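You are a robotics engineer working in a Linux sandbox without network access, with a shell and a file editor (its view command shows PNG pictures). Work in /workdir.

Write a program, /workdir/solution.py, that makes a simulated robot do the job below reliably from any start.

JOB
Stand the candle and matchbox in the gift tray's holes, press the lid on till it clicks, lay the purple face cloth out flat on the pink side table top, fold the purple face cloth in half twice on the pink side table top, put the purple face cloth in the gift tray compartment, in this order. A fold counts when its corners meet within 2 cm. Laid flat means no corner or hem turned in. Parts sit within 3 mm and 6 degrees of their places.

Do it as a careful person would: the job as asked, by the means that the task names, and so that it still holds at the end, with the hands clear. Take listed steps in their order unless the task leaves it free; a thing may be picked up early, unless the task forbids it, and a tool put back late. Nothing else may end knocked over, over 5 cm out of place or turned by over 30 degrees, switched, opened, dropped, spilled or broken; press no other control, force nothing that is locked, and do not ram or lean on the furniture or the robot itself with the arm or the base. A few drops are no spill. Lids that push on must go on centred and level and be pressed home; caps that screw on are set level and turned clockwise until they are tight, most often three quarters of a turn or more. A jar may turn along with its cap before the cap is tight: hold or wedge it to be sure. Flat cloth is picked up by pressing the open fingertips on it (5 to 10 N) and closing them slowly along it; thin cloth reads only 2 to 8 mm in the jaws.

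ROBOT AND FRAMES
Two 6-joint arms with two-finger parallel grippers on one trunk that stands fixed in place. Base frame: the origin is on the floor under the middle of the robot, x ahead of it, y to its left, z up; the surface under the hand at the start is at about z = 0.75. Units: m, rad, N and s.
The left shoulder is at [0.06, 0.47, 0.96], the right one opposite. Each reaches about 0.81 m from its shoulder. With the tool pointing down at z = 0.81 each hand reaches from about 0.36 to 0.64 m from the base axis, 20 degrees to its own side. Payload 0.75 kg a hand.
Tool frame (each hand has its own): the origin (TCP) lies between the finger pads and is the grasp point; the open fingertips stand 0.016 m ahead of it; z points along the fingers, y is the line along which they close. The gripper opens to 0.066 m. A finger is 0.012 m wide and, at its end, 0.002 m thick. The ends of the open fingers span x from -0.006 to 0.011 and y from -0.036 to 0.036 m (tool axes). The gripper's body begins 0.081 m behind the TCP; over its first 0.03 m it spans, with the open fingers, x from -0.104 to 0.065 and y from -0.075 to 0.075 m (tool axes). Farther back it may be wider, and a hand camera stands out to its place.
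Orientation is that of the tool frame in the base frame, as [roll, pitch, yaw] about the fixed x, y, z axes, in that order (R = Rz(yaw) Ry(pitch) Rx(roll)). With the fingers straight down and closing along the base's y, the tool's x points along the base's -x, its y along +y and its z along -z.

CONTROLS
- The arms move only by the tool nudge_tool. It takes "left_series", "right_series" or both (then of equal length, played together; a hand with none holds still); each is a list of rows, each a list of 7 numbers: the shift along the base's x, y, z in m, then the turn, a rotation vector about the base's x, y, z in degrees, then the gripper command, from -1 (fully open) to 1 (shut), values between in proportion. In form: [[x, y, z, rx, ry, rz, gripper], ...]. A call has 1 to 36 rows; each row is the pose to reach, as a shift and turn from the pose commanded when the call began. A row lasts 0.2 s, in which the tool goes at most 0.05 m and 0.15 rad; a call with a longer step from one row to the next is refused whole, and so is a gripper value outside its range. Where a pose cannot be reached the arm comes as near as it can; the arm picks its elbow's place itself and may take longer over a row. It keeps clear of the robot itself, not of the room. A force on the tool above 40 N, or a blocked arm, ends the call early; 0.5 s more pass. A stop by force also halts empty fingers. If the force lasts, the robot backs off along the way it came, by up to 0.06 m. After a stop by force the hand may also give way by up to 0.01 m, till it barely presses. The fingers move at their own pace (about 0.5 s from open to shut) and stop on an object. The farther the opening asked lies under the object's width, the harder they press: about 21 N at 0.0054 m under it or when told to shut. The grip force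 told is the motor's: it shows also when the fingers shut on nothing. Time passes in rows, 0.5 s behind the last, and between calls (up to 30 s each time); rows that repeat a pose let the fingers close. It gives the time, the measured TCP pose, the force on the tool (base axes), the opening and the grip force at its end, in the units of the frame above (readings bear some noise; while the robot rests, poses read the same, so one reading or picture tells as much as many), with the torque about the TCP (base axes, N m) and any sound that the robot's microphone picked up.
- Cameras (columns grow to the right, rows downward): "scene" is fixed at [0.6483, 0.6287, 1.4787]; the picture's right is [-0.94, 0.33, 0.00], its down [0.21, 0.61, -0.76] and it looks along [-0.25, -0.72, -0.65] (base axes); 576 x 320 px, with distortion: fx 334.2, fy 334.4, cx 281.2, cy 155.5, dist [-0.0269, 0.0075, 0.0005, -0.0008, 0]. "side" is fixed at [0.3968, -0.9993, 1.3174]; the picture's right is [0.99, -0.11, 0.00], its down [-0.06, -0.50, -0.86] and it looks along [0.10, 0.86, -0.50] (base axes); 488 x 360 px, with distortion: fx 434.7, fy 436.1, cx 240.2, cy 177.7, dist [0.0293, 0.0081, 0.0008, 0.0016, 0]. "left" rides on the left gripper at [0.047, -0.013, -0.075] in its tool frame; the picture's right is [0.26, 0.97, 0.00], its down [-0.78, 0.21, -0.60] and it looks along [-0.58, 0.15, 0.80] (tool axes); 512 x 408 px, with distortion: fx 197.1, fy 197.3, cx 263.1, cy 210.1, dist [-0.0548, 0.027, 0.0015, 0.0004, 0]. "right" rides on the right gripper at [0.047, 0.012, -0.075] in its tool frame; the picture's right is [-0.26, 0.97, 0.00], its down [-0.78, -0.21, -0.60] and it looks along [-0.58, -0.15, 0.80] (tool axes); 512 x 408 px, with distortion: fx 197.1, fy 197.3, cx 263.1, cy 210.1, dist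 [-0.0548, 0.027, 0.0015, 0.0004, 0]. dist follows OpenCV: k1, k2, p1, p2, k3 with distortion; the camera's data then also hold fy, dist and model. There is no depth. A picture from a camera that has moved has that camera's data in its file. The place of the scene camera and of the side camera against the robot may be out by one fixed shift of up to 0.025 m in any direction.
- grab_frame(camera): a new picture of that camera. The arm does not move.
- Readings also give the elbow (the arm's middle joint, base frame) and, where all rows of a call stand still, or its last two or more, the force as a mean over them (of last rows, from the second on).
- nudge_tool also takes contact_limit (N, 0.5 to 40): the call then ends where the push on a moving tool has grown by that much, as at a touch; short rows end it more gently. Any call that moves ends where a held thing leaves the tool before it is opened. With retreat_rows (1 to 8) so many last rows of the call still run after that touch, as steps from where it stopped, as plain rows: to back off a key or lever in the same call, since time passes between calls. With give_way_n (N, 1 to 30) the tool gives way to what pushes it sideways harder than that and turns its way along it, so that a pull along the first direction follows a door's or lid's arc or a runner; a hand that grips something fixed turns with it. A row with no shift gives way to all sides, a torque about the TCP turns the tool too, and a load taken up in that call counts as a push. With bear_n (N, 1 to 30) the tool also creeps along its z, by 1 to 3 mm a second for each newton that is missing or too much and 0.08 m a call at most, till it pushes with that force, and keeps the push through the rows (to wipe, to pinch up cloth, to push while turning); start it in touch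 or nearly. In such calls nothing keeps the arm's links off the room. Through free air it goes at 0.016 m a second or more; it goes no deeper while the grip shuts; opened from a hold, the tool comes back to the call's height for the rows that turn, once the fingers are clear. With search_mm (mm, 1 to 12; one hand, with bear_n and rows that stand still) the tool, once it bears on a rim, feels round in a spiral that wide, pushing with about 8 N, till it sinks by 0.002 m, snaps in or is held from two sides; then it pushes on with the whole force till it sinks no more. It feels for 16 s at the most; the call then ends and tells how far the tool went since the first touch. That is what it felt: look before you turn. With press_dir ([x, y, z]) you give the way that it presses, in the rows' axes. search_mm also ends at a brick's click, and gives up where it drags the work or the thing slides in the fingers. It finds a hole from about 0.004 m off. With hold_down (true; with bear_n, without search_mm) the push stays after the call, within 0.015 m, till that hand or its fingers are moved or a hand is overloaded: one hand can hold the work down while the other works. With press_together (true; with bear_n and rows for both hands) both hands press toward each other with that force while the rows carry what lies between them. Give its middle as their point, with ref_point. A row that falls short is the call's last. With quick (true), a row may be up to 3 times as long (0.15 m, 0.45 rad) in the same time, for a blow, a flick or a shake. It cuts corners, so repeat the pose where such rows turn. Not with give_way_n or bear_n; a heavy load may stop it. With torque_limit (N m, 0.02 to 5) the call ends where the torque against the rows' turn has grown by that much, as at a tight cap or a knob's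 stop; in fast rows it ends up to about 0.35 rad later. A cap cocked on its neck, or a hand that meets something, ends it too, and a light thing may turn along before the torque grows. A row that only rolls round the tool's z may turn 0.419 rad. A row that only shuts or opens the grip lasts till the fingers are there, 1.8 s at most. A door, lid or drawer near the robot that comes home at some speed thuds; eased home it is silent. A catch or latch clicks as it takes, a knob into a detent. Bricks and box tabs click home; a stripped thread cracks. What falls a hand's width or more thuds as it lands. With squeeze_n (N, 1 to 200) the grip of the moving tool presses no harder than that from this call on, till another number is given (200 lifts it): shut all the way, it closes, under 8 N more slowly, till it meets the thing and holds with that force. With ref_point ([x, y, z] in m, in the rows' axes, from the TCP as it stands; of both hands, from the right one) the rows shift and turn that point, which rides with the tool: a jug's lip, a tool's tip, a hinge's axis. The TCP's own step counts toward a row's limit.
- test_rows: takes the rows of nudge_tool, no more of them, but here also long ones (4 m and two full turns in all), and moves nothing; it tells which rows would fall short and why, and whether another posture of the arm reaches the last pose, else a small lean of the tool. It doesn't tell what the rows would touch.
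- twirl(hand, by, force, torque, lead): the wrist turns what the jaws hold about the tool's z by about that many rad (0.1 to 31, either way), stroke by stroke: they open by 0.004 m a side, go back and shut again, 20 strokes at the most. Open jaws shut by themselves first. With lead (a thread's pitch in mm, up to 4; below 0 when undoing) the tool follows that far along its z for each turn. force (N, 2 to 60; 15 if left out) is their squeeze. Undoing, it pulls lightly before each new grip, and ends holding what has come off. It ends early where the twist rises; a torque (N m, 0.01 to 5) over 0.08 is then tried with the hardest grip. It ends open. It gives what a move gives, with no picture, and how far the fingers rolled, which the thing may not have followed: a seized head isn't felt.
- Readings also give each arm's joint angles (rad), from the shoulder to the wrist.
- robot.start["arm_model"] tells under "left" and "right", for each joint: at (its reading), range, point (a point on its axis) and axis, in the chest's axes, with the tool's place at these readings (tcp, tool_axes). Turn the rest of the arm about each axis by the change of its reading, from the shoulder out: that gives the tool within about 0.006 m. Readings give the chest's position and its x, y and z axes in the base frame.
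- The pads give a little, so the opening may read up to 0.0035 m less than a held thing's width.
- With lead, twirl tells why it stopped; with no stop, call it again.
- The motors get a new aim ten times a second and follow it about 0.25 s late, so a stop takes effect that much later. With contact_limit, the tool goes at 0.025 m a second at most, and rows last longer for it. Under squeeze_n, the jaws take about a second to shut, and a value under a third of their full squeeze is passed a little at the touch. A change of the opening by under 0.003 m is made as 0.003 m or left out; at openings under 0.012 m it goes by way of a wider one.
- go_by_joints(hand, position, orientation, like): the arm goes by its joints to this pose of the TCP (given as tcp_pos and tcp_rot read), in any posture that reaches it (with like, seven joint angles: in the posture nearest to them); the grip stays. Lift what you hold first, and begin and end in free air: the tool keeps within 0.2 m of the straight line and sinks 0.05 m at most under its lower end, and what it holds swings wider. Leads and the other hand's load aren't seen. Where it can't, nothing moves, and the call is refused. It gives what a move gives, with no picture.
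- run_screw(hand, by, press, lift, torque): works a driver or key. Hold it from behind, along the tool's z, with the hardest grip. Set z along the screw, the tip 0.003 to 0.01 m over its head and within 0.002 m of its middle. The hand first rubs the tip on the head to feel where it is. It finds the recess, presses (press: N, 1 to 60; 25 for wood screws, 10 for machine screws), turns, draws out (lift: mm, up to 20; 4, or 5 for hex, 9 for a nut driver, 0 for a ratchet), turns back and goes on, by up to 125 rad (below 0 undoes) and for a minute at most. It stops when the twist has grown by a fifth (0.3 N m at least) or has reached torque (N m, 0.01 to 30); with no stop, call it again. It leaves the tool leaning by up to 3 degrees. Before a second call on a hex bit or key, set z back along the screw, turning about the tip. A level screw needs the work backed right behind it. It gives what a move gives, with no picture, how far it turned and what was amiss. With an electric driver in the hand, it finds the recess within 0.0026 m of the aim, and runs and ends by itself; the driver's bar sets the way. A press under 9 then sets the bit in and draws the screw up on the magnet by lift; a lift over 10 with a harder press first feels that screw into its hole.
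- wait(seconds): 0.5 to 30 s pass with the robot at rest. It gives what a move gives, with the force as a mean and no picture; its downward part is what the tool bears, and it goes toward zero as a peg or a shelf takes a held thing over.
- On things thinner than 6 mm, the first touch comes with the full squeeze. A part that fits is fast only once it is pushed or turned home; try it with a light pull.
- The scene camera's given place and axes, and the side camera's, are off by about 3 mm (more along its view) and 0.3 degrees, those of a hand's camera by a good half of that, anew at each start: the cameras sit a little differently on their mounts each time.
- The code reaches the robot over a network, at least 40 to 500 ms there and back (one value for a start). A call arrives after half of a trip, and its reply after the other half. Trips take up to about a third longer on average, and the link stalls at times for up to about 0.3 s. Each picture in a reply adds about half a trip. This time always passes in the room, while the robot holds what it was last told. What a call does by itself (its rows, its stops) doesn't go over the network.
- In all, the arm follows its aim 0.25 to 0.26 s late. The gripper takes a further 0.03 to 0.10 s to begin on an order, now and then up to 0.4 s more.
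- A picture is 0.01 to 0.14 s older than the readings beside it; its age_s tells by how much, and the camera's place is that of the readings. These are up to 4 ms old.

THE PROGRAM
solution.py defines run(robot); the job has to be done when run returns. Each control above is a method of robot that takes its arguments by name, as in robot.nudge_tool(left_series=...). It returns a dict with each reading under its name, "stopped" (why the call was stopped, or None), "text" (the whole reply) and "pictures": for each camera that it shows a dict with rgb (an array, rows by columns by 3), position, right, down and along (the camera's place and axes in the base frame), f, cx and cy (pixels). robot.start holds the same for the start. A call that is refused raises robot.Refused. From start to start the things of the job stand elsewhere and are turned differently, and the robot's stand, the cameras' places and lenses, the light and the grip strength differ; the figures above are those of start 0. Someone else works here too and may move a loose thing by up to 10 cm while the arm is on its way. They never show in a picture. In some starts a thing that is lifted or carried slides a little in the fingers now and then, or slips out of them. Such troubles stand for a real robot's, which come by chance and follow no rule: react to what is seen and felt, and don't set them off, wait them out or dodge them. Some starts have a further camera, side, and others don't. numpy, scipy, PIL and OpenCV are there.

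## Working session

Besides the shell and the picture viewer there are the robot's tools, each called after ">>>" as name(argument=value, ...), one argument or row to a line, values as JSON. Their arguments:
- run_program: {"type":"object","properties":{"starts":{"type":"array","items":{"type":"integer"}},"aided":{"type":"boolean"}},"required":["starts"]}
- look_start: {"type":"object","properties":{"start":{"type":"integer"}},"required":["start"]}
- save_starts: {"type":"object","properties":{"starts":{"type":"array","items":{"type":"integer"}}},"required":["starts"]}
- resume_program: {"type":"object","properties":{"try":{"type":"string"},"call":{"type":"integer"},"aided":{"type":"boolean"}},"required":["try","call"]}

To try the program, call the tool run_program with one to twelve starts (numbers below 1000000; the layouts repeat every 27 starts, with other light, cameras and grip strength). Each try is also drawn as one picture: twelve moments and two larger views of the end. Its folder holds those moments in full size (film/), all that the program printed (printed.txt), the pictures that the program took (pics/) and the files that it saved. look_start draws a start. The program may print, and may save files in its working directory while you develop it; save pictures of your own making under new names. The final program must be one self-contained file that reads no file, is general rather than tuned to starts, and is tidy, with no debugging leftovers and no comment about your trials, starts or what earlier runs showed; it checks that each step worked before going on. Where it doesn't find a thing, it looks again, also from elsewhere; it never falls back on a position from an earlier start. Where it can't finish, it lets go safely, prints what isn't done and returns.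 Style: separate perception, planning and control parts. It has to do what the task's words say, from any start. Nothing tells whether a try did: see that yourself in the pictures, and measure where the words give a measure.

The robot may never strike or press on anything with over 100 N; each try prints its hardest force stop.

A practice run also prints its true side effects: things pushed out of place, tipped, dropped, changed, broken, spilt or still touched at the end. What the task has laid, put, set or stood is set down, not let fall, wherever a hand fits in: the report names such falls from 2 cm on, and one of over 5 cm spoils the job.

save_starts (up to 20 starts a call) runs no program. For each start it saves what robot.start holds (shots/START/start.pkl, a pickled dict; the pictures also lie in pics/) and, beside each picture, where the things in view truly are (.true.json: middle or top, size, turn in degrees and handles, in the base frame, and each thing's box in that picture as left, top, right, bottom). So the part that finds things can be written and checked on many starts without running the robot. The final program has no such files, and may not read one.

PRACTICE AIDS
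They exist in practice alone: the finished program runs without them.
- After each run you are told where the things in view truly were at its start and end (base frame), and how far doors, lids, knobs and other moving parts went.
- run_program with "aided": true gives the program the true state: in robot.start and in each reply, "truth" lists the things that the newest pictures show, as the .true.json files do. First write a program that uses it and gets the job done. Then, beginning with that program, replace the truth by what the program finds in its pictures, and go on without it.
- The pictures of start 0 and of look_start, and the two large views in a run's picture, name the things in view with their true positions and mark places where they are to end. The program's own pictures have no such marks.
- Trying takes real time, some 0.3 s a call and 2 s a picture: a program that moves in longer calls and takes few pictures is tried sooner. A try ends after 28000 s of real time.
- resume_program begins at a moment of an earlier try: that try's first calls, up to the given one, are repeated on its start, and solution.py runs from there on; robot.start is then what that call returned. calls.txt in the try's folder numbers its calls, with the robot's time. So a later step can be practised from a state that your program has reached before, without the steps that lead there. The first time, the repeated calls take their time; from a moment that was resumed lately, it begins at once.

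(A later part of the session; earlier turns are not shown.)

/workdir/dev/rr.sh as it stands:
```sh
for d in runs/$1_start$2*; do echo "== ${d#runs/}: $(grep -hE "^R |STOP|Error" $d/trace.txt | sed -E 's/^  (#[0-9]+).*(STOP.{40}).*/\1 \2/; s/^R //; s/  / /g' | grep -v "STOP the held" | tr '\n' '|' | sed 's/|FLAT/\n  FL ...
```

```bash
cd /workdir; cp -r dev/src dev/src_037; sh dev/rr.sh 037 2>&1 | tail -40; wc -l dev/src/*; ls runs/037_start120; tail -60 runs/037_start120/trace.txt | cut -c1-220
```

```text
== 037_start109: can 34 [0,0,31] 0|mat 65 [0,0,23] 0|lid 91 [0,-1,53] 0|click 98
  FLAT 167 1.0 [6,99,304,348]|first [1,7] [0,5]|second [8,10,3,-1,1,3] 13|est 12.7 13.0 true 12|w [9.1]|pack [3,14,8,-1,1,2] 16|at [-2,0] 243|
== 037_start120: SLIP candle [2.4,-2.9,21.3] est-true [-2.5,-2.3,1.2]|can 35 [0,1,31] 0|mat 60 [0,0,23] 0|lid 88 [1,0,53] 0|click 96
  FLAT 142 1.0 [9,40,283,320]|first [6,9] [-2,0]|second [1,5,-2,-10,1,0] 15|est 12.5 14.3 true 15|#245 STOP stopped in row 3 (right hand): the held|#315 STOP stopped in row 11 (left hand): the held|
== 037_start121: can 38 [0,-1,31] 0|SLIP matchbox [-0.4,4.7,35.7] est-true [0.8,0.3,-4.7]|mat 64 [0,0,23] 0|lid 91 [0,-1,53] 0|click 99
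  FLAT 166 1.0 [17,41,293,317]|first [11,19] [-3,1]|second [6,10,-4,16,-1,3] 16|top [9,141,16]|est 13.6 11.5 true 16
  FLAT 329 1.0 [24,63,310,323]|first [14,23] [-8,1]|second [1,2,-12,9,-7,3] 15|est 15.7 10.4 true 12
  FLAT 468 1.0 [19,54,297,323]|first [19,25] [0,-2]|second [7,-2,-20,4,-7,11] 28|top [11,137,23]|est 26.3 21.0 true 27
  FLAT 569 1.0 [0,86,306,326]|first [2,10] [16,-6]|second [13,10,7,-9,16,-6] 20|top [10,148,4]|est 18.5 20.8 true 20
  FLAT 743 1.0 [19,67,311,323]|first [12,17] [0,3]|second [4,12,-7,11,-1,4] 13|est 10.9 10.2 true 13|w [9]|pack [1,15,-9,15,-2,7] 17|at [-3,-6] 817|
== 037_start122: can 39 [0,0,31] 0|insp ('0/0', '[2,0,0]')|mat 80 [0,-1,23] 0|SLIP lid [1.7,0.4,-116.2] est-true [-0.1,0.6,-1.7]|lid 114 [-1,-1,53] 0|click 121
  FLAT 187 1.0 [20,65,299,335]|first [14,12] [-4,9]|second [-7,18,-21,7,-2,9] 22|top [6,148,4]|est 18.3 18.3 true 21
  FLAT 320 1.0 [7,51,295,316]|first [11,8] [-2,4]|second [0,10,-13,-1,2,3] 17|est 15.5 14.5 true 17
  FLAT 463 1.0 [39,31,302,313]|first [2,9] [-2,5]|second [-5,17,-9,7,3,6] 18|top [5,144,15]|est 18.9 18.9 true 18
  FLAT 621 1.0 [29,47,306,318]|first [36,27] [3,5]|second [9,3,-20,9,3,6] 30|est 9.7 14.3 true 30
  FLAT 738 1.0 [35,48,293,333]|first [13,18] [-1,9]|second [-9,18,-15,6,0,8] 20|top [8,148,5]|est 16.4 16.4 true 20
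  FLAT 873 1.0 [49,27,301,318]|first [9,7] [5,4]|second NO [27,-260,18,-267,5,4] 271
  FLAT 961 1.0 [32,55,317,315]|first [12,14] [-2,6]|second [-2,17,-16,15,1,6] 22|est 23.5 18.7 true 22
  FLAT 1098 1.0 [19,49,303,317]|first [10,14] [-3,-1]|second [-4,14,-15,17,-4,-1] 23|est 13.7 9.0 true 20|w [9.2]|pack [-7,18,-12,16,-6,3] 20|at [2,4] 1171|
== 037_start123: SLIP candle [2.5,-3.2,20.1] est-true [-2.4,-1.4,0.9]|can 36 [-1,0,31] 0|mat 63 [0,1,23] 0|lid 91 [0,0,53] 0|click 99
  FLAT 185 1.0 [17,70,296,342]|first [3,11] [-6,2]|second [1,9,-2,-2,-2,1] 11|est 10.1 10.8 true 12|pack [1,10,-2,-2,-1,2] 12|w [8.4]|pack [0,10,0,-3,-2,3] 13|at [-9,-3] 267|
== 037_start124: SLIP candle [2.7,-3.7,45.4] est-true [-3.3,-2.6,2.3]|can 39 [0,1,31] 0|mat 64 [0,0,23] 0|lid 95 [0,0,53] 0|click 103
  FLAT 170 1.0 [21,54,306,319]|first [4,14] [3,3]|second [3,7,-6,-2,1,5] 13|est 11.8 11.1 true 13|w [8]|pack [3,3,1,-9,1,2] 12|at [0,3] 242|
== 037_start125: can 35 [0,1,31] 0|mat 84 [0,0,23] 0|lid 150 [-1,0,53] 0|click 157
  FLAT 278 1.0 [46,66,324,336]|first [0,17] [-7,0]|second [-2,3,-3,2,-5,2] 5|est 4.0 2.2 true 5|w [8.5]|pack [-7,8,-4,5,-9,3] 11|at [3,5] 351|
== 037_start126: SLIP candle [2.4,-3.3,35.1] est-true [-1.7,-1.4,2.1]|can 38 [0,0,31] 0|SLIP matchbox [1.7,-1,94.5] est-true [-0.6,-0.7,1.5]|mat 64 [0,1,23] 0|lid 93 [0,0,53] 0|click 100
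  FLAT 145 1.0 [32,31,275,338]|first [-10,1] [-5,0]|second [-8,3,-1,-9,-2,-1] 14|top [8,143,19]|est 10.4 14.4 true 14
  FLAT 250 1.0 [16,57,288,337]|first [6,11] [8,4]|second [16,7,4,-9,11,5] 20|est 18.7 18.2 true 20
  FLAT 340 1.0 [11,50,289,325]|first [9,19] [1,-3]|second [2,1,-2,-7,2,-2] 9|est 7.1 10.1 true 9|w [10.9]|pack [1,-3,0,-14,-1,0] 14|at [1,4] 413|
== 037_start127: can 36 [0,0,31] 0|mat 63 [0,1,23] 0|lid 89 [-1,-1,53] 0|click 97
  FLAT 337 1.0 [20,42,288,323]|first [-6,11] [0,3]|second [3,4,7,-8,-1,3] 14|top [7,140,16]|est 10.0 14.1 true 12
  FLAT 500 1.0 [37,40,305,317]|first [7,9] [-3,8]|second [3,6,-11,4,-4,8] 14|est 13.4 9.3 true 14|w [15.1]|pack [2,2,-7,-6,-6,6] 12|at [0,10] 576|
== 037_start128: can 34 [0,0,31] 0|mat 61 [1,1,23] 0|lid 89 [1,0,53] 0|click 90
  FLAT 133 1.0 [53,41,327,318]|first [7,13] [0,-2]|second [1,7,-6,-5,4,-3] 14|est 12.0 12.2 true 15|w [8.7]|pack [1,7,-2,-5,2,1] 12|at [1,2] 206|
== 037_start129: SLIP candle [2.4,-2.9,27.3] est-true [-1.9,-1.1,2.4]|can 34 [-1,0,31] 0|mat 62 [0,0,23] 0|lid 88 [0,0,53] 0|click 96
  FLAT 139 1.0 [8,65,291,334]|first [4,10] [0,4]|second [4,18,-8,8,3,4] 18|top [13,148,7]|est 13.6 15.3 true 19|#225 STOP stopped in row 15 (right hand): the hel|#241 STOP stopped in row 2 (left hand): the held 
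  FLAT 355 1.0 [42,32,296,326]|first [-1,10] [-8,-2]|second [1,7,-2,5,-6,2] 9|est 6.7 6.7 true 9|w [8.8]|pack [-2,10,-2,7,-9,5] 10|at [-3,1] 429|
== 037_start130: can 34 [0,0,31] 0|mat 64 [-1,1,23] 0|lid 93 [0,0,53] 0|click 100
  FLAT 142 1.0 [-14,58,276,318]|first [20,26] [-2,-1]|second [5,-6,-15,-2,2,0] 20|est 21.0 15.7 true 20
  FLAT 260 1.0 [28,67,304,335]|first [5,16] [15,-7]|second [14,-2,8,-7,14,-4] 15|est 7.1 5.5 true 14|w [9.5]|pack [14,-2,18,-12,11,1] 22|at [-7,11] 335|
   241 dev/src/10_base.py
   473 dev/src/20_view.py
   251 dev/src/22_parts.py
   156 dev/src/24_cloth.py
   205 dev/src/30_control.py
    29 dev/src/40_start.py
   320 dev/src/42_part_plan.py
   524 dev/src/44_cloth_plan.py
    27 dev/src/50_run.py
  2226 total
calls.txt
data.pkl
film
film.png
log.pkl
pics
printed.txt
rec.pkl
solution.py
trace.txt
SURVEY 1 1 0.39 0.799 [273,183,354,86,148,68,170,140] [148,241,142,215] 47.9
  #320 t569.4 l n10 [ 132.3  -43.  -212.7] g-0.45 -> [0.6286, 0.1256, 0.8615] F[2.2, -1.0, 1.7] w0.0479 0.1 | r n10 [  61.1  293.7 -124.6] g-0.45 -> [0.4356, 0.0821, 0.8469] F[-4.8, -9.9, 1.4] w0.0483 0.0   
  #321 grab_frame {'camera': 'right'}
  #322 grab_frame {'camera': 'left'}
  #323 t573.4 l n10 [ 10.1  -3.4 -85.5] g-0.45 -> [0.6373, 0.1229, 0.7787] F[1.0, -1.1, 2.1] w0.0479 0.0 | r n10 [ 34.1   6.8 -78.1] g-0.45 -> [0.4686, 0.0901, 0.7727] F[-3.4, -5.8, 2.1] w0.0483 0.1   
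  #324 t575.1 l n4 [0. 0. 0.] g-0.45 -> [0.6391, 0.1222, 0.7746] F[-2.0, 2.0, 6.7] w0.0479 0.0 | r n4 [0. 0. 0.] g-0.45 -> [0.4707, 0.0921, 0.7701] F[-5.5, -7.0, 7.5] w0.0483 0.1 {'bear_n': 7, 'press_dir': [0, 0, -1]}  
  #325 t577.3 l n4 [-10.8 -26.7   0. ] g1.00 -> [0.6355, 0.1036, 0.7745] F[-3.8, 4.6, 6.8] w0.0087 19.6 | r n4 [ 21.1 -19.6   0. ] g1.00 -> [0.4888, 0.0813, 0.7696] F[3.7, 7.2, 6.7] w0.0084 14.0 {'bear_n': 7, 'press_dir'
  #326 t578.3 l n1 [0. 0. 0.] g1.00 -> [0.6355, 0.1035, 0.7745] F[-3.4, 4.6, 7.1] w0.0087 20.0 | r n1 [0. 0. 0.] g1.00 -> [0.4891, 0.081, 0.7696] F[2.1, 4.4, 8.3] w0.008 12.7   
PINCH [8,8.7]
  #327 t579.6 l n2 [ 2.3 -2.3 46. ] g1.00 -> [0.6253, 0.1032, 0.7838] F[1.4, -1.0, -2.7] w0.0065 15.1 | r n2 [-0.6 -0.1 39.7] g1.00 -> [0.49, 0.0679, 0.7785] F[6.0, 10.0, -2.6] w0.008 12.9   
  #328 t584.1 l n17 [-226.8   75.8  291.5] g1.00 -> [0.408, 0.1672, 1.0979] F[4.1, -3.3, 0.7] w0.0061 13.9 | r n17 [-81.1 -35.6 292.2] g1.00 -> [0.415, 0.035, 1.0851] F[-6.8, -8.8, -5.9] w0.0072 12.0   
  #329 t585.5 l n3 [ 2.5 13.6  0.7] g1.00 -> [0.4072, 0.1778, 1.0993] F[2.7, -5.1, 1.5] w0.0061 13.6   
  #330 t586.9 l n3 [-0.4 11.8  0.1] g1.00 -> [0.4084, 0.1907, 1.0997] F[3.6, -4.1, 1.9] w0.0061 13.9   
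  #331 t588.3 l n3 [-0.2 11.8  0.1] g1.00 -> [0.4068, 0.2008, 1.0991] F[3.7, -4.1, 1.8] w0.0057 13.5   
  #332 t589.7 l n3 [-0.3 11.8  0.1] g1.00 -> [0.407, 0.2126, 1.1006] F[3.0, -3.3, 1.1] w0.0057 14.0   
  #333 t591.2 l n3 [-0.3 11.8  0.1] g1.00 -> [0.4072, 0.2242, 1.1001] F[2.3, -3.9, 2.5] w0.0057 14.0   
  #334 t592.6 l n3 [-0.3 11.8  0.1] g1.00 -> [0.4065, 0.2352, 1.1017] F[3.1, -5.2, 2.2] w0.0057 13.8   
  #335 t594.0 l n3 [-1.2 12.2 -0.6] g1.00 -> [0.4033, 0.2484, 1.1005] F[4.2, -5.7, 2.1] w0.0057 13.0   
  #336 t595.4 l n3 [-0.4 11.7  0.1] g1.00 -> [0.4034, 0.2577, 1.1027] F[2.8, -6.3, 0.6] w0.0057 13.5   
STRETCH 199.0
  #337 t600.7 l n22 [  82.1  -23.  -313. ] g1.00 -> [0.4763, 0.2379, 0.7934] F[-3.2, -1.0, 1.9] w0.0046 20.7 | r n22 [  73.1  -17.1 -295. ] g1.00 -> [0.4739, 0.0196, 0.7915] F[-6.1, -5.6, 1.2] w0.0061 21.0   
  #338 t602.4 l n4 [ 62.2  -2.3 -11.2] g1.00 -> [0.5391, 0.2373, 0.7809] F[-4.9, 2.0, 2.1] w0.0046 21.1 | r n4 [ 62.7   4.  -14.5] g1.00 -> [0.54, 0.0261, 0.7806] F[-6.0, -5.9, 4.0] w0.0053 20.7   
  #339 t605.1 l n1 [0. 0. 0.] g-0.36 -> [0.5382, 0.2349, 0.7811] F[-2.2, 1.2, 0.5] w0.0445 0.2 | r n1 [0. 0. 0.] g-0.36 -> [0.5417, 0.0285, 0.7847] F[-3.1, -1.2, 4.4] w0.0448 0.1   
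  #340 t607.0 l n5 [ 7.8  0.5 82.9] g-0.36 -> [0.5502, 0.2425, 0.844] F[0.1, 0.2, -2.9] w0.0445 0.0 | r n5 [ -9.1 -18.9  72.6] g-0.36 -> [0.5351, 0.0013, 0.8336] F[9.0, 8.5, -1.9] w0.0452 0.0   
  #341 t610.8 l n15 [-143.1  -99.   235. ] g-1.00 -> [0.4155, 0.1439, 1.0983] F[-6.3, 5.9, -4.4] w0.0654 0.2 | r n15 [-164.4 -214.6  127.7] g-0.36 -> [0.3754, -0.2066, 0.9802] F[5.3, 3.8, 0.3] w0.0452 0.0   
  #342 grab_frame {'camera': 'left'}
  #343 t613.6 l n6 [  19.8 -114.2  -88.3] g-1.00 -> [0.4335, 0.0318, 1.0095] F[-0.5, 0.4, 0.7] w0.0654 0.1   
  #344 grab_frame {'camera': 'left'}
SURVEY 1 2 0.43 0.826 [117,134,133,211,17,67,26,89] [182,52,202,62] 34.7
  #345 t619.3 l n18 [  66.1  171.  -140.8] g-0.45 -> [0.4973, 0.2001, 0.8718] F[1.1, 1.1, 2.4] w0.0475 0.0 | r n18 [  58.1  219.1 -128.4] g-0.45 -> [0.4327, 0.0046, 0.8527] F[-3.9, -6.2, 1.4] w0.0483 0.0   
  #346 grab_frame {'camera': 'right'}
  #347 grab_frame {'camera': 'left'}
  #348 t623.6 l n11 [   3.5    5.1 -102.2] g-0.45 -> [0.4999, 0.2031, 0.7692] F[-1.1, -0.3, 1.1] w0.0475 0.0 | r n11 [  9.6  -1.4 -82.7] g-0.45 -> [0.4387, 0.0051, 0.7706] F[-2.3, -5.1, 2.0] w0.0483 0.1   
  #349 t625.3 l n4 [0. 0. 0.] g-0.45 -> [0.5006, 0.2029, 0.7666] F[-2.7, 1.5, 11.9] w0.0483 1.3 | r n4 [0. 0. 0.] g-0.45 -> [0.4392, 0.0055, 0.767] F[-8.2, -9.9, 11.1] w0.049 1.9 {'bear_n': 7, 'press_dir': [0, 0, -1]}  
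  #350 t627.0 l n4 [-23.5  16.6   0. ] g1.00 -> [0.481, 0.2169, 0.7663] F[8.1, -6.1, 1.9] w0.0 14.7 | r n4 [ 2.3 28.7  0. ] g1.00 -> [0.4471, 0.0263, 0.7663] F[-5.5, -11.7, 4.9] w0.0 16.3 {'bear_n': 7, 'press_dir': [0, 0
  #351 t628.0 l n1 [0. 0. 0.] g1.00 -> [0.4807, 0.2171, 0.7663] F[7.0, -4.1, 2.7] w0.0 14.9 | r n1 [0. 0. 0.] g1.00 -> [0.4473, 0.027, 0.7666] F[-9.2, -14.4, 8.8] w0.0 16.5   
PINCH [0,0]
  #352 t629.2 l n2 [ 3.3 -2.4 43. ] g1.00 -> [0.474, 0.2217, 0.7939] F[-0.2, -0.4, -2.8] w0.0 14.2 | r n2 [ 1.2  3.  44.8] g1.00 -> [0.4427, 0.0281, 0.7849] F[-0.2, -1.5, -3.2] w0.0 16.3   
  #353 t630.7 l n1 [0. 0. 0.] g-0.36 -> [0.4752, 0.2215, 0.7957] F[2.0, -0.7, -2.6] w0.0448 0.0 | r n1 [0. 0. 0.] g-0.36 -> [0.444, 0.0305, 0.7898] F[7.3, 11.5, -2.4] w0.0452 0.0   
  #354 t632.6 l n5 [-1.3  0.  70.4] g-0.36 -> [0.4742, 0.2208, 0.8656] F[-0.1, -0.2, -2.8] w0.0448 0.0 | r n5 [-28.7   0.2  57.7] g-0.36 -> [0.4168, 0.0324, 0.8458] F[3.0, 5.3, -3.0] w0.0452 0.1   
NOLIFT
  #355 t636.9 l n17 [-50.8 -86.5 213.6] g-1.00 -> [0.4327, 0.1333, 1.0902] F[-5.4, 5.1, -3.6] w0.0657 0.0 | r n17 [ -41.8 -249.   116.1] g-0.36 -> [0.3765, -0.2063, 0.9786] F[4.7, 5.0, 0.9] w0.0452 0.1   
  #356 grab_frame {'camera': 'left'}
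SURVEY 1 1 0.23 0.097 [-537,-597,-504,-571,-556,-602,-633,-638] 
  #357 grab_frame {'camera': 'scene'}
  #358 t642.2 l n9 [ -62.2  223.9 -117.7] g-1.00 -> [0.3685, 0.3531, 0.9737] F[4.1, -1.6, 0.5] w0.0657 0.0 | r n9 [  52.6 -214.1  104.3] g-1.00 -> [0.4265, -0.4247, 1.087] F[-4.8, 0.7, -4.3] w0.0661 0.1   
  #359 grab_frame {'camera': 'right'}
  #360 t645.2 l n8 [ 6.  -0.4 -9.6] g-1.00 -> [0.3705, 0.3565, 0.9655] F[-3.6, 0.9, -0.5] w0.0657 0.0 | r n8 [ 96.3 195.4 -14.1] g-1.00 -> [0.5239, -0.2307, 1.0678] F[-8.1, -5.2, -3.8] w0.0661 0.0   
  #361 grab_frame {'camera': 'right'}
  #362 t648.4 l n9 [ 0.5 -5.5  9.8] g-1.00 -> [0.372, 0.3526, 0.9695] F[0.3, 0.9, -2.0] w0.0657 0.1 | r n9 [  36.6 -254.5   15.6] g-1.00 -> [0.5638, -0.4801, 1.0844] F[-9.3, 0.9, -5.2] w0.0661 0.1   
  #363 grab_frame {'camera': 'right'}
  #364 t652.0 l n11 [ -5.3   6.8 -14.7] g-1.00 -> [0.3689, 0.3553, 0.9642] F[0.4, -1.7, 0.5] w0.0657 0.0 | r n11 [-138.3  317.7    4.9] g-1.00 -> [0.4219, -0.1669, 1.0944] F[-8.3, -6.0, -5.4] w0.0661 0.2   
  #365 grab_frame {'camera': 'right'}
  #366 t655.8 l n12 [ 6.4 -2.  15.5] g-1.00 -> [0.3723, 0.355, 0.9708] F[-0.6, 0.9, -2.5] w0.0657 0.0 | r n12 [ -45.5 -395.5   -4.7] g-1.00 -> [0.3773, -0.56, 1.089] F[-4.8, 2.3, -3.4] w0.0661 0.0   
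  #367 grab_frame {'camera': 'right'}
  #368 t660.4 l n15 [ -4.7   0.6 -16. ] g-1.00 -> [0.3713, 0.3545, 0.964] F[0.1, -0.2, 1.0] w0.0657 0.1 | r n15 [ 66.1 507.5 -28.4] g-1.00 -> [0.444, -0.0543, 1.0551] F[-7.2, -7.4, -4.0] w0.0661 0.1   
  #369 grab_frame {'camera': 'right'}
  #370 t663.4 l n8 [  40.5 -195.2  130.5] g-1.00 -> [0.4118, 0.1594, 1.0888] F[-6.4, 5.1, -3.8] w0.0657 0.1 | r n8 [ -70.8 -163.4  -83.6] g-1.00 -> [0.3743, -0.2128, 0.9718] F[5.1, 4.2, 0.7] w0.0661 0.0   
  #371 grab_frame {'camera': 'left'}
  #372 t666.6 l n8 [ -43.3  198.7 -117.2] g-1.00 -> [0.3657, 0.358, 0.97] F[3.6, -3.2, 0.6] w0.0657 0.1 | r n8 [ -2.2   2.2 -17.5] g-1.00 -> [0.3723, -0.2159, 0.9639] F[-0.2, -0.1, 2.3] w0.0661 0.0   
```

```bash
cd /workdir; cat dev/src/44_cloth_plan.py
```

```text
@dataclass
class Pinch:
    """A way to pick up cloth: the inner finger presses on spot, and the outer one comes along inward."""

    side: str
    corner: Corner
    spot: np.ndarray
    inward: np.ndarray
    gap: float
    pose: np.ndarray


class ClothWork:
    """Brings the cloth over to the free part of the table, flattens it, folds it and packs it."""

    GAP, DEPTH, MARGIN = 0.048, 0.036, 0.011
    MOST_LEAN = 0.64
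    HANG, BESIDE = 0.32, 0.07

    # How much farther than onto its mirror image a fold is taken, along and to the left of its way:
    # cloth slips back as it is let go, and the outer layers run short round the second crease.
    FIRST_ALLOWANCE = np.array([[0.009, 0.009], [0.013, 0.003]])
    SECOND_ALLOWANCE = np.array([0.0115, 0.003])
    # How far the top layer's loose corner is drawn aside when the stack is packed, in the table's frame.
    PACKING_SLIP = np.array([0.005, -0.002, 0.0])

    def __init__(self, hands):
        self.hands, self.world = hands, hands.world
        self.chance = np.random.default_rng(0)
        self.near = self.outline = self.stack = None

    @property
    def origin(self):
        wall = carry(invert(self.world.table) @ self.world.tray, np.c_[rectangle(TRAY_HALF), np.zeros(4)])
        return np.array([-TABLE_HALF[0], wall[:, 1].max()])

    def place(self, depth, across):
        """A point of the plan by its distances from the table's near edge and from the tray."""
        return carry(self.world.table, np.r_[self.origin + [depth, across], 0])[:2]

    def measure(self, points):
        """The reverse of place."""
        return carry(invert(self.world.table), at_height(points))[..., :2] - self.origin

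    def in_order(self, corners):
        """Counter-clockwise corners, beginning with the near right one."""
        return np.roll(corners, -np.argmin(self.measure(corners).sum(axis=1)), axis=0)

    # ---- Looking

    def find(self):
        """Look for the cloth from one place after another."""
        spots = [("right", spot) for spot in lookouts(self.world)] + [("left", at_height(self.place(0.15, 0.2)))]
        for side, spot in [("scene", None)] + spots:
            if side in SIDES:
                view = self.view_from_above(side, spot)
            else:
                view = View(self.hands.picture(side))
                view.table = self.world.table_mask(view)
            points = cloth_points(view, self.world)
            if len(points):
                self.near = points[:, :2].mean(axis=0)
                yield
        raise Unfinished("the cloth was not found")

    def view_from_above(self, side, spot):
        hands, other = self.hands, SIDES[side == "left"]
        hands.gap[side] = FULL_OPENING
        hands.travel({side: hands.viewpoint(side, at_height(spot), 0.42), other: hands.rest(other)})
        return hands.look(side)

    def survey(self, layers=1):
        """The cloth's outline, from as many views as it takes."""
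        hands, heights = self.hands, layer_heights(layers) + (layers > 1) * self.world.floor(self.near)
        side = "left" if self.measure(self.near)[1] > -0.05 else "right"
        views = [self.view_from_above(side, self.near)]
        outline = Outline(views, self.near, heights)
        while outline.area and not outline.whole and len(views) < 3:
            views.append(hands.look_at(side, at_height(outline.points[outline.cut].mean(axis=0)), 0.36))
            outline = Outline(views, outline.middle, heights)
        if outline.area:
            self.near = outline.middle
        return outline

    def corner_near(self, side, point, within):
        """The corner that a hand's camera shows near a point, or None."""
        return Outline([self.hands.look(side)], point, reach=0.07).corner_near(point, within)

    def views_from_side(self, point, angles):
        """The left hand's views of a point from low over the table, along several bearings."""
        hands, world, views = self.hands, self.world, []
        rotations = [leaning(upright(angle), 1.2, angle) for angle in angles]
        poses = [frame(rotation, at_height(point - 0.165 * heading(angle), 0.037) - rotation @ world.mount["left"][:3, 3])
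                 for rotation, angle in zip(rotations, angles)]
        before = world.tool("left"), world.angles["left"]
        if hands.swing("left", shifted(poses[0], UP * 0.12), np.array([0.5, 0.5, 2.2, 0, -0.9, 0])):
            for pose in poses:
                hands.follow({"left": [pose]}, 0.025)
                views.append(world.hand_view("left", hands.picture("left")))
            hands.shift(["left"], UP * 0.12)
        hands.swing("left", *before)
        return views

    # ---- Picking up and letting go

    def plan_pinch(self, side, corner, wanted=None, gap=GAP):
        """The pinch at a corner that the hand can make with its jaws closing nearest to a direction."""
        first, second = unit(corner.runs)
        wanted = corner.inward if wanted is None else wanted
        options = [(share, unit(first + share * (second - first))) for share in np.linspace(0, 1, 9)]
        for share, inward in sorted(options, key=lambda option: -option[1] @ wanted):
            aside = unit(corner.inward - (corner.inward @ inward) * inward) * abs(2 * share - 1)
            spot = corner.point + self.DEPTH * inward + self.MARGIN * aside
            pinch = self.pinch_at(side, corner, spot, inward, gap)
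            if pinch:
                return pinch
        return None

    def pinch_at(self, side, corner, spot, inward, gap, step=0.0):
        """A pinch that the hand can make, or None. The inner finger stands higher than the outer by step."""
        middle = spot - inward * gap / 2
        azimuth = self.world.linkage[side].azimuth(middle)
        yaw = azimuth + wrap(bearing(inward) + np.pi / 2 - azimuth, np.pi)
        floors = {self.world.floor(spot - way * inward) for way in np.arange(-0.006, gap + 0.006, 0.003)}
        if self.measure(spot)[0] < 0.008 or len(floors) > 1:
            return None
        for lean in sorted(np.arange(-0.4, self.MOST_LEAN + 0.01, 0.04), key=abs):
            rotation = leaning(leaning(upright(yaw), lean, yaw), np.arcsin(step / gap), bearing(inward))
            pose = tip_pose(at_height(middle, self.world.floor(spot) + 0.003 + step / 2), rotation)
            shut = shifted(pose, np.r_[spot - middle, 0.02])
            if (self.hands.reaches(side, pose) and self.hands.reaches(side, shut)
                    and self.world.is_free(np.r_[hand_points(pose, gap), hand_points(shut, 0)])):
                return Pinch(side, corner, spot, inward, gap, pose)
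        return None

    def hover(self, pinches, height=0.1):
        hands = self.hands
        hands.gap.update({pinch.side: pinch.gap for pinch in pinches})
        goals = {side: self.hands.rest(side) for side in SIDES}
        goals.update({pinch.side: hands.within_reach(pinch.side, shifted(pinch.pose, UP * height)) for pinch in pinches})
        return hands.travel(goals)

    def look_closely(self, pinch):
        """The pinch, planned anew from the hand's own picture of its corner."""
        corner = self.corner_near(pinch.side, pinch.corner.point, 0.025)
        close = corner and pinch.corner.doubt is not None and self.plan_pinch(pinch.side, corner, pinch.inward, pinch.gap)
        return close or pinch

    def close_on(self, pinches, lies_flat=False, scoop=0.0):
        """Make the pinches, and note where the inner fingers came down."""
        self.hands.touch({pinch.side: pinch.pose for pinch in pinches}, 7)
        for pinch in pinches:
            pinch.spot = self.world.tip(pinch.side)[:2] + pinch.inward * pinch.gap / 2
            if lies_flat:
                self.world.felt_height(pinch.side, 0.003)
        self.hands.slide_jaws({pinch.side: np.r_[pinch.inward, 0] for pinch in pinches}, 0, 7, scoop)

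    def lift(self, pinches):
        """Raise the pinches a little. Tells whether all hold; if not, all let go."""
        sides = [pinch.side for pinch in pinches]
        self.hands.shift(sides, UP * 0.035)
        if all(map(self.hands.holds, sides)):
            return True
        self.let_go(sides)
        return False

    def pick_up_corners(self, pinches):
        self.hover(pinches)
        self.close_on([self.look_closely(pinch) for pinch in pinches])
        return self.lift(pinches)

    def let_go(self, sides, sweep=np.zeros(2), gap=0.045):
        """Open the jaws, brush along the table by sweep and lift the hands."""
        hands = self.hands
        hands.grip(sides, gap)
        poses = {side: shifted(self.world.tool(side), np.r_[sweep, 0]) for side in sides}
        hands.follow({side: [pose, shifted(pose, UP * 0.02 - 0.05 * pose[:3, 2])] for side, pose in poses.items()}, 0.02)

    def holding(self, side, point, height, yaw, lean=0.0):
        """The most upright free pose with the fingertips over a point, leaning away from the shoulder."""
        tip = at_height(point, height)
        azimuth = self.world.linkage[side].azimuth(tip)
        poses = [hand_pose(tip, yaw, angle, azimuth)
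                 for angle in sorted(np.arange(-0.4, 0.95, 0.03), key=lambda angle: abs(angle - lean))]
        poses = [pose for pose in poses if self.hands.reaches(side, pose)] or [self.hands.within_reach(side, poses[-1])]
        return next((pose for pose in poses if self.world.is_free(hand_points(pose, 0.02))), poses[0])

    def holding_both(self, middle, hem, height, yaws):
        """Poses for both hands at the ends of a hem, leaning apart if they need the room."""
        for lean in np.arange(0.1, 0.8, 0.1):
            poses = {side: self.holding(side, middle + sign * hem / 2, height, yaws[side], lean)
                     for side, sign in zip(SIDES, (1, -1))}
            if distance_between(poses) > 0.055:
                break
        return poses

    def carry_both(self, steps, pace=0.03):
        """Take both hands through a list of pose pairs. Tells whether both still hold the cloth."""
        self.hands.follow({side: [step[side] for step in steps] for side in SIDES}, pace)
        return all(map(self.hands.holds, SIDES))

    def hem(self):
        return (self.world.tip("left") - self.world.tip("right"))[:2]

    # ---- Flattening

    def lay_by_corner(self, side):
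        """Lift the cloth by the one point that a hand holds, and trail it out over the free part of the table."""
        start = self.world.tip(side)[:2]
        over, first, end = (self.place(*spot) for spot in (
            ((0.06, 0.17), (0.06, 0.23), (0.27, 0.08)) if side == "right" else ((0.26, 0.33), (0.23, 0.29), (0.05, 0.08))))
        rest = self.place(0.26, -0.2) if self.measure(start)[1] < -0.2 else (start + over) / 2
        way = [(start, 0.3), (rest, 0.42), (over, 0.39), (first, 0.28), ((first + end) / 2, 0.12), (end, 0.018)]
        azimuth = self.world.linkage[side].azimuth
        self.hands.follow({side: [self.holding(side, point, height, azimuth(point)) for point, height in way]}, 0.03)
        if self.hands.holds(side):
            self.near = (over + end) / 2
        else:
            self.near = self.world.tip(side)[:2]
        self.let_go([side])

    def stretch(self):
        """Move the hands apart until the cloth between them stops them. Returns the span."""
        spans = [np.linalg.norm(self.hem())]
        while spans[-1] < 0.28 and all(map(self.hands.holds, SIDES)):
            self.hands.shift(["left"], np.r_[0.012 * unit(self.hem()), 0], 0.004)
            spans.append(np.linalg.norm(self.hem()))
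            if len(spans) > 2 and spans[-1] - spans[-2] < 0.007:
                break
        return spans[-1] - 0.004

    def spread(self):
        """Hang the cloth from both hands, pull its top edge straight and draw it over the table's edge."""
        world = self.world
        hem, start = self.hem(), (world.tip("left") + world.tip("right"))[:2] / 2
        across = self.place(0, 1) - self.place(0, 0)
        swing, span = wrap(bearing(across) - bearing(hem)), np.linalg.norm(hem)
        hang = self.place(0.14, self.BESIDE + min(span, 0.2) / 2)
        first = {side: yaw_of(world.tool(side)) for side in SIDES}
        yaws = {side: np.clip(wrap(first[side] + swing), *limits)
                for side, limits in zip(SIDES, ((-1.6, 0.8), (-0.8, 1.6)))}
        steps = [self.holding_both(start + share * (hang - start),
                                   heading(bearing(hem) + share * swing) * (span - share * max(0.01, span - 0.2)), height,
                                   {side: first[side] + share * (yaws[side] - first[side]) for side in SIDES})
                 for share, height in ((0.05, 0.08), (0.3, 0.2), (0.6, 0.28), (1, self.HANG))]
        if self.carry_both(steps):
            span = self.stretch()
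            far = np.clip(PLATFORM[0] + 0.33 - self.place(0, 0)[0], 0.268, 0.305)
            way = [(-0.015, 0.31), (-0.015, 0.13), (0.1, 0.04), (far - 0.03, 0.025), (far, 0.016)]
            steps = [self.holding_both(self.place(depth, self.BESIDE + span / 2), span * across, height, yaws)
                     for depth, height in way]
        if all(map(self.hands.holds, SIDES)) and self.carry_both(steps):
            self.near = self.place(0.16, self.BESIDE + span / 2)
            return self.let_go(SIDES, self.place(0.01, 0) - self.place(0, 0))
        self.recover()

    def recover(self):
        """Lay the cloth down after a hand has lost it."""
        holders = [side for side in SIDES if self.hands.holds(side)][:1]
        empty = [side for side in SIDES if side not in holders]
        self.hands.grip(empty, 0.045)
        self.hands.travel({side: self.hands.rest(side) for side in empty}, 0.2)
        for side in holders:
            self.lay_by_corner(side)

    def rate_pair(self, a, b):
        """How likely it is that holding two points of the outline leads to a flat cloth."""
        length, way = np.linalg.norm(b.point - a.point), unit(b.point - a.point)
        trust = [0.0 if corner.doubt is None else 0.15 + 0.85 / (1 + (corner.doubt / 4.5) ** 4) for corner in (a, b)]
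        runs = [min(1, max(corner.runs @ toward * (unit(corner.runs) @ toward > 0.97)) / length)
                for corner, toward in ((a, way), (b, -way))]
        is_hem = np.exp(-((length - CLOTH_SIDE) / 0.018) ** 2) * min(trust) * (0.5 + sum(runs))
        return 2 * is_hem + np.dot(trust, 1 + 0.7 * np.square(runs)) + 10 * min(length, 0.24) - 2.5 * (length > 0.29)

    def choose_pair(self, outline, luck):
        """Pinches for both hands at the most promising two points, or None."""
        points = outline.corners + list(outline.edge_points())
        pairs = [(self.rate_pair(a, b) + 0.3 * unit(b.point - a.point)[1] + luck * self.chance.normal(), i, j)
                 for i, a in enumerate(points) for j, b in enumerate(points)
                 if np.linalg.norm(b.point - a.point) > 0.14 and b.point[1] > a.point[1] - 0.03]
        plan = cache(lambda side, index: self.plan_pinch(side, points[index]))
        for _, i, j in sorted(pairs, reverse=True):
            pinches = [plan("right", i), plan("left", j)]
            if all(pinches) and np.linalg.norm(pinches[0].spot - pinches[1].spot) > 0.12:
                poses = {pinch.side: shifted(pinch.pose, np.r_[pinch.inward * pinch.gap / 2, 0]) for pinch in pinches}
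                if distance_between(poses, self.GAP) > 0.045:
                    return pinches
        return None

    def pinch_anywhere(self, outline):
        """A pinch at some point of the outline, or failing that inside it."""
        points = list(outline.edge_points())
        for index in self.chance.permutation(len(points)):
            point = points[index]
            for depth, side in product((self.DEPTH, 0.07), SIDES):
                pinch = self.pinch_at(side, point, point.point + depth * point.inward, point.inward, self.GAP)
                if pinch:
                    return pinch
        raise Unfinished("the cloth is out of reach")

    def flat_corners(self, outline):
        """The cloth's corners if it lies flat, from the near right one counter-clockwise, or None."""
        if not outline.whole:
            return None
        corners = outline.box()
        sides = np.linalg.norm(corners - np.roll(corners, 1, axis=0), axis=1)
        if sides.min() < CLOTH_SIDE - 0.011 or outline.misfit(corners) > 0.009:
            return None
        return self.in_order(corners)

    def flatten(self):
        """Work the cloth until it lies flat where it can be folded. Returns its corners."""
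        stale, search = 0, self.find()
        for _ in range(30):
            outline = self.near is not None and self.survey()
            if not outline or outline.area < 0.004:
                next(search)
                continue
            corners = self.flat_corners(outline)
            if corners is not None and self.has_room(corners):
                return corners
            stale += 1
            pair = self.choose_pair(outline, 0.1 * stale) if stale < 5 else None
            if pair:
                if self.pick_up_corners(pair):
                    self.spread()
                continue
            stale = 0
            singles = [self.plan_pinch(side, corner) for corner in outline.corners for side in SIDES]
            single = min(filter(None, singles), key=lambda pinch: pinch.corner.doubt + self.chance.normal(), default=None)
            single = single or self.pinch_anywhere(outline)
            if self.pick_up_corners([single]):
                self.lay_by_corner(single.side)
        raise Unfinished("the cloth does not lie flat")

    # ---- Folding

    def has_room(self, corners):
        """Whether the hands can make both folds where the cloth lies."""
        depth, across = self.measure(corners).T
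        return depth.max() < 0.333 and across[:2] @ [0.25, 0.75] > 0.036 and self.fold_pinches(corners) is not None

    def fold_pinches(self, corners):
        """Pinches for the two near corners, closing along the sides, or None."""
        pinches = []
        for side, (near, far, other) in (("right", corners[[0, 1, 3]]), ("left", corners[[3, 2, 0]])):
            pinches.append(self.plan_pinch(side, Corner(near, np.array([other - near, far - near]), 0.0), far - near))
        return pinches if all(pinches) else None

    def laying(self, side, tip, rotation, way, gap):
        """A pose with the fingertips at tip, from which one finger is free to open along a way to a gap."""
        spare = np.r_[gap / 2 * way, 0.01]
        for lean in np.arange(0, 0.6, 0.04):
            pose = self.hands.posture(side, tip, leaning(rotation, lean, bearing(self.world.table[:, 0])), spare)
            if self.world.is_free(hand_points(shifted(pose, spare - 0.02 * UP), gap)):
                break
        return pose

    def arc(self, pinches, ends, way, gap, steps):
        """Carry pinched cloth through shares of the way to its ends, at given heights. The jaws end up mirrored."""
        paths = {}
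        for pinch, end in zip(pinches, ends):
            spin = 2 * wrap(bearing(way) - bearing(pinch.inward))
            paths[pinch.side] = [self.laying(pinch.side, at_height(pinch.spot + share * (end - pinch.spot), height),
                                             turn(UP * share * spin) @ pinch.pose[:3, :3], way, gap)
                                 for share, height in steps]
        self.hands.follow(paths, 0.02)
        return {side: path[-1] for side, path in paths.items()}

    def release(self, sides, way, gap):
        """Pin the cloth with one finger of each hand while the other opens along a way, and lift the hands."""
        hands = self.hands
        hands.press(sides, 4, 1.2)
        jaws = {side: self.world.tool(side)[:3, 1] for side in sides}
        hands.slide_jaws({side: -np.sign(axis[:2] @ way) * axis for side, axis in jaws.items()}, gap, 4)
        hands.shift(sides, UP * 0.07)

    def fold_over(self, pinches, ends, way, height, gap, aim_anew):
        """Fold pinched cloth over, and aim anew when it is nearly there."""
        sides = [pinch.side for pinch in pinches]
        self.arc(pinches, ends, way, gap, [(0.12, 0.06), (0.45, 0.105), (0.72, 0.075), (0.86, height + 0.028)])
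        if not all(map(self.hands.holds, sides)):
            return self.recover()
        self.hands.settle(self.arc(pinches, aim_anew(), way, gap, [(0.96, height + 0.012), (1, height)]), 0.002, 2)
        self.release(sides, way, gap)

    def first_fold(self, corners):
        """Lay the near hem on the far one."""
        pinches = self.fold_pinches(corners)
        self.hover(pinches)
        pinches = [self.look_closely(pinch) for pinch in pinches]
        self.close_on(pinches, lies_flat=True)
        if not self.lift(pinches):
            return
        way = unit(corners[1] + corners[2] - corners[0] - corners[3])
        offsets = np.array([pinch.spot - pinch.corner.point for pinch in pinches])
        offsets += self.FIRST_ALLOWANCE @ [way, left_of(way)] - 2 * np.outer(offsets @ way, way)

        def aim_anew():
            seen = [self.corner_near(pinch.side, far, 0.03) for pinch, far in zip(pinches, corners[1:3])]
            return [corner.point if corner else far for corner, far in zip(seen, corners[1:3])] + offsets

        self.near = corners.mean(axis=0) + way * CLOTH_SIDE / 4
        self.fold_over(pinches, corners[1:3] + offsets, way, 0.018, 0.052, aim_anew)

    def second_fold(self, corners):
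        """Lay the strip's right end on its left one, so that the crease faces the tray."""
        way = unit(corners[3] - corners[0])
        start = corners[0] - left_of(way) * CLOTH_SIDE / 4
        pinches = (self.pinch_at("left", None, start + 0.042 * way, way, gap, 0.005) for gap in (0.056, 0.048))
        pinch = next(filter(None, pinches), None)
        if not pinch:
            return
        self.hover([pinch])

        def end_shift(ends):
            view = self.hands.look("left")
            return way * Outline([view], ends.mean(axis=0), layer_heights(2), 0.1).edge_shift(ends, way)

        start = start + end_shift(corners[:2])
        self.close_on([pinch])
        if not self.lift([pinch]):
            return
        offset = pinch.spot - start
        end = (corners[3] - left_of(way) * CLOTH_SIDE / 4 + offset - 2 * (offset @ way) * way
               + self.SECOND_ALLOWANCE @ [way, left_of(way)])
        # With the leading finger a little lower, it smooths the end down as the jaws open.
        pinch.pose = frame(leaning(pinch.pose[:3, :3], -0.125, bearing(way)), pinch.pose[:3, 3])
        self.near = corners.mean(axis=0) + way * CLOTH_SIDE / 4
        self.fold_over([pinch], [end], way, 0.026, 0.058, lambda: [end + end_shift(corners[2:])])

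    def folded_corners(self, layers):
        """The corners of the cloth's outline if that fits a neat stack of so many layers, else None."""
        outline = self.outline = self.survey(layers)
        if not outline.whole:
            return None
        corners = self.in_order(outline.box())
        sides = np.linalg.norm(corners - np.roll(corners, -1, axis=0), axis=1)
        expected = np.tile([0.137, 0.273 if layers == 2 else 0.137], 2)
        return corners if np.abs(sides - expected).max() < 0.02 and outline.misfit(corners) < 0.025 else None

    def slide(self, side, corners, goal):
        """Draw the folded cloth to a place and square to the tray, under open fingers. Returns its corners or None."""
        hands, middle = self.hands, corners.mean(axis=0)
        spin = wrap(bearing(self.world.tray[:, 0]) - bearing(corners[1] + corners[2] - corners[0] - corners[3]), np.pi / 2)
        pose = self.laying(side, at_height(middle, self.world.floor(middle) + 0.016),
                           upright(self.world.linkage[side].azimuth(middle)), unit(goal - middle), 0.058)
        self.hover([Pinch(side, None, middle, None, FULL_OPENING, pose)], 0.04)
        hands.touch({side: pose}, 3)
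        hands.drag(side, np.r_[goal - middle, 0, UP * spin], 3)
        hands.shift([side], UP * 0.07)
        self.near = goal
        return self.folded_corners(4)

    def looks_neat(self, within):
        """Whether the stack shows one clean loose corner from above, and no layers jut out over the others."""
        crease, loose, beside = self.stack[1:]
        return (self.outline.misfit(self.stack) < 0.85 * within and np.linalg.norm(loose - crease) < 0.14 + within / 2
                and self.outline.bluntness(loose, loose - crease, loose - beside) < 1.1 * within)

    def corners_meet(self, within):
        """Whether the stack's four loose corners are seen to lie together, and so that they will when packed."""
        self.stack = self.slide("left", self.stack, self.place(0.222, 0.118))
        if self.stack is None or not self.looks_neat(within):
            return False
        views = self.views_from_side(self.stack[2], np.radians([-22, -45, -68]) + bearing(self.world.table[:, 0]))
        if not views:
            print("The folded corners could be checked from above only.")
            return True
        ends = layer_ends(views, self.stack[2])
        if len(ends) < 2:
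            return False
        packed = ends + np.outer(ends[:, 2] > ends[:, 2].max() - 0.004, self.world.table[:3, :3] @ self.PACKING_SLIP)
        return max(pdist(ends[:, :2]).max() - 0.002, pdist(packed[:, :2]).max()) < within

    def fold(self):
        """Lay the cloth out and fold it twice, beginning again if a fold turns out badly."""
        for within in (0.013, 0.013, 0.013, 0.0135, 0.014, 0.015, 0.016, 0.018, 0.02, 0.022):
            self.first_fold(self.flatten())
            strip = self.folded_corners(2)
            if strip is not None:
                self.second_fold(strip)
                self.stack = self.folded_corners(4)
                if self.stack is not None and self.corners_meet(within):
                    return
        raise Unfinished("the folds did not come out neatly")

    # ---- Packing

    def pack(self, corners):
        """Scoop up all layers at their crease, and draw them over the tray's wall into the compartment."""
        hands, middle = self.hands, corners.mean(axis=0)
        way = unit(corners[2] + corners[3] - corners[0] - corners[1])
        pinch = self.pinch_at("right", None, corners[:2].mean(axis=0) + self.DEPTH * way, way, FULL_OPENING, 0.013)
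        if not pinch:
            return
        self.hover([pinch])
        hands.look("right")
        self.close_on([pinch], scoop=0.15)
        if self.world.opening["right"] < 0.0068:
            return self.release(["right"], -way, 0.058)
        if self.lift([pinch]):
            self.near = self.world.in_tray(COMPARTMENT)[:2]
            goal = self.near + pinch.spot - middle
            steps = [(pinch.spot - 0.02 * way, 0.06), (goal + 0.05 * way, 0.06), (goal, 0.035)]
            hands.follow({"right": [hands.posture("right", at_height(*step), pinch.pose[:3, :3]) for step in steps]}, 0.015)
            self.release(["right"], -way, 0.058)

    def stow(self):
        """Bring the folded cloth into the compartment."""
        for _ in range(8):
            goal = self.world.in_tray(COMPARTMENT)[:2]
            if self.world.floor(self.stack.mean(axis=0)) == TRAY_FLOOR:
                self.stack = self.slide("right", self.stack, goal)
            else:
                self.stack = self.slide("left", self.stack, self.place(self.measure(goal)[0], 0.118))
                if self.stack is not None:
                    self.pack(self.stack)
                    self.stack = self.folded_corners(4)
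            if self.stack is None:
                self.fold()
            elif all(self.world.floor(corner) == TRAY_FLOOR for corner in self.stack):
                return
        raise Unfinished("the cloth is not in the compartment")
```

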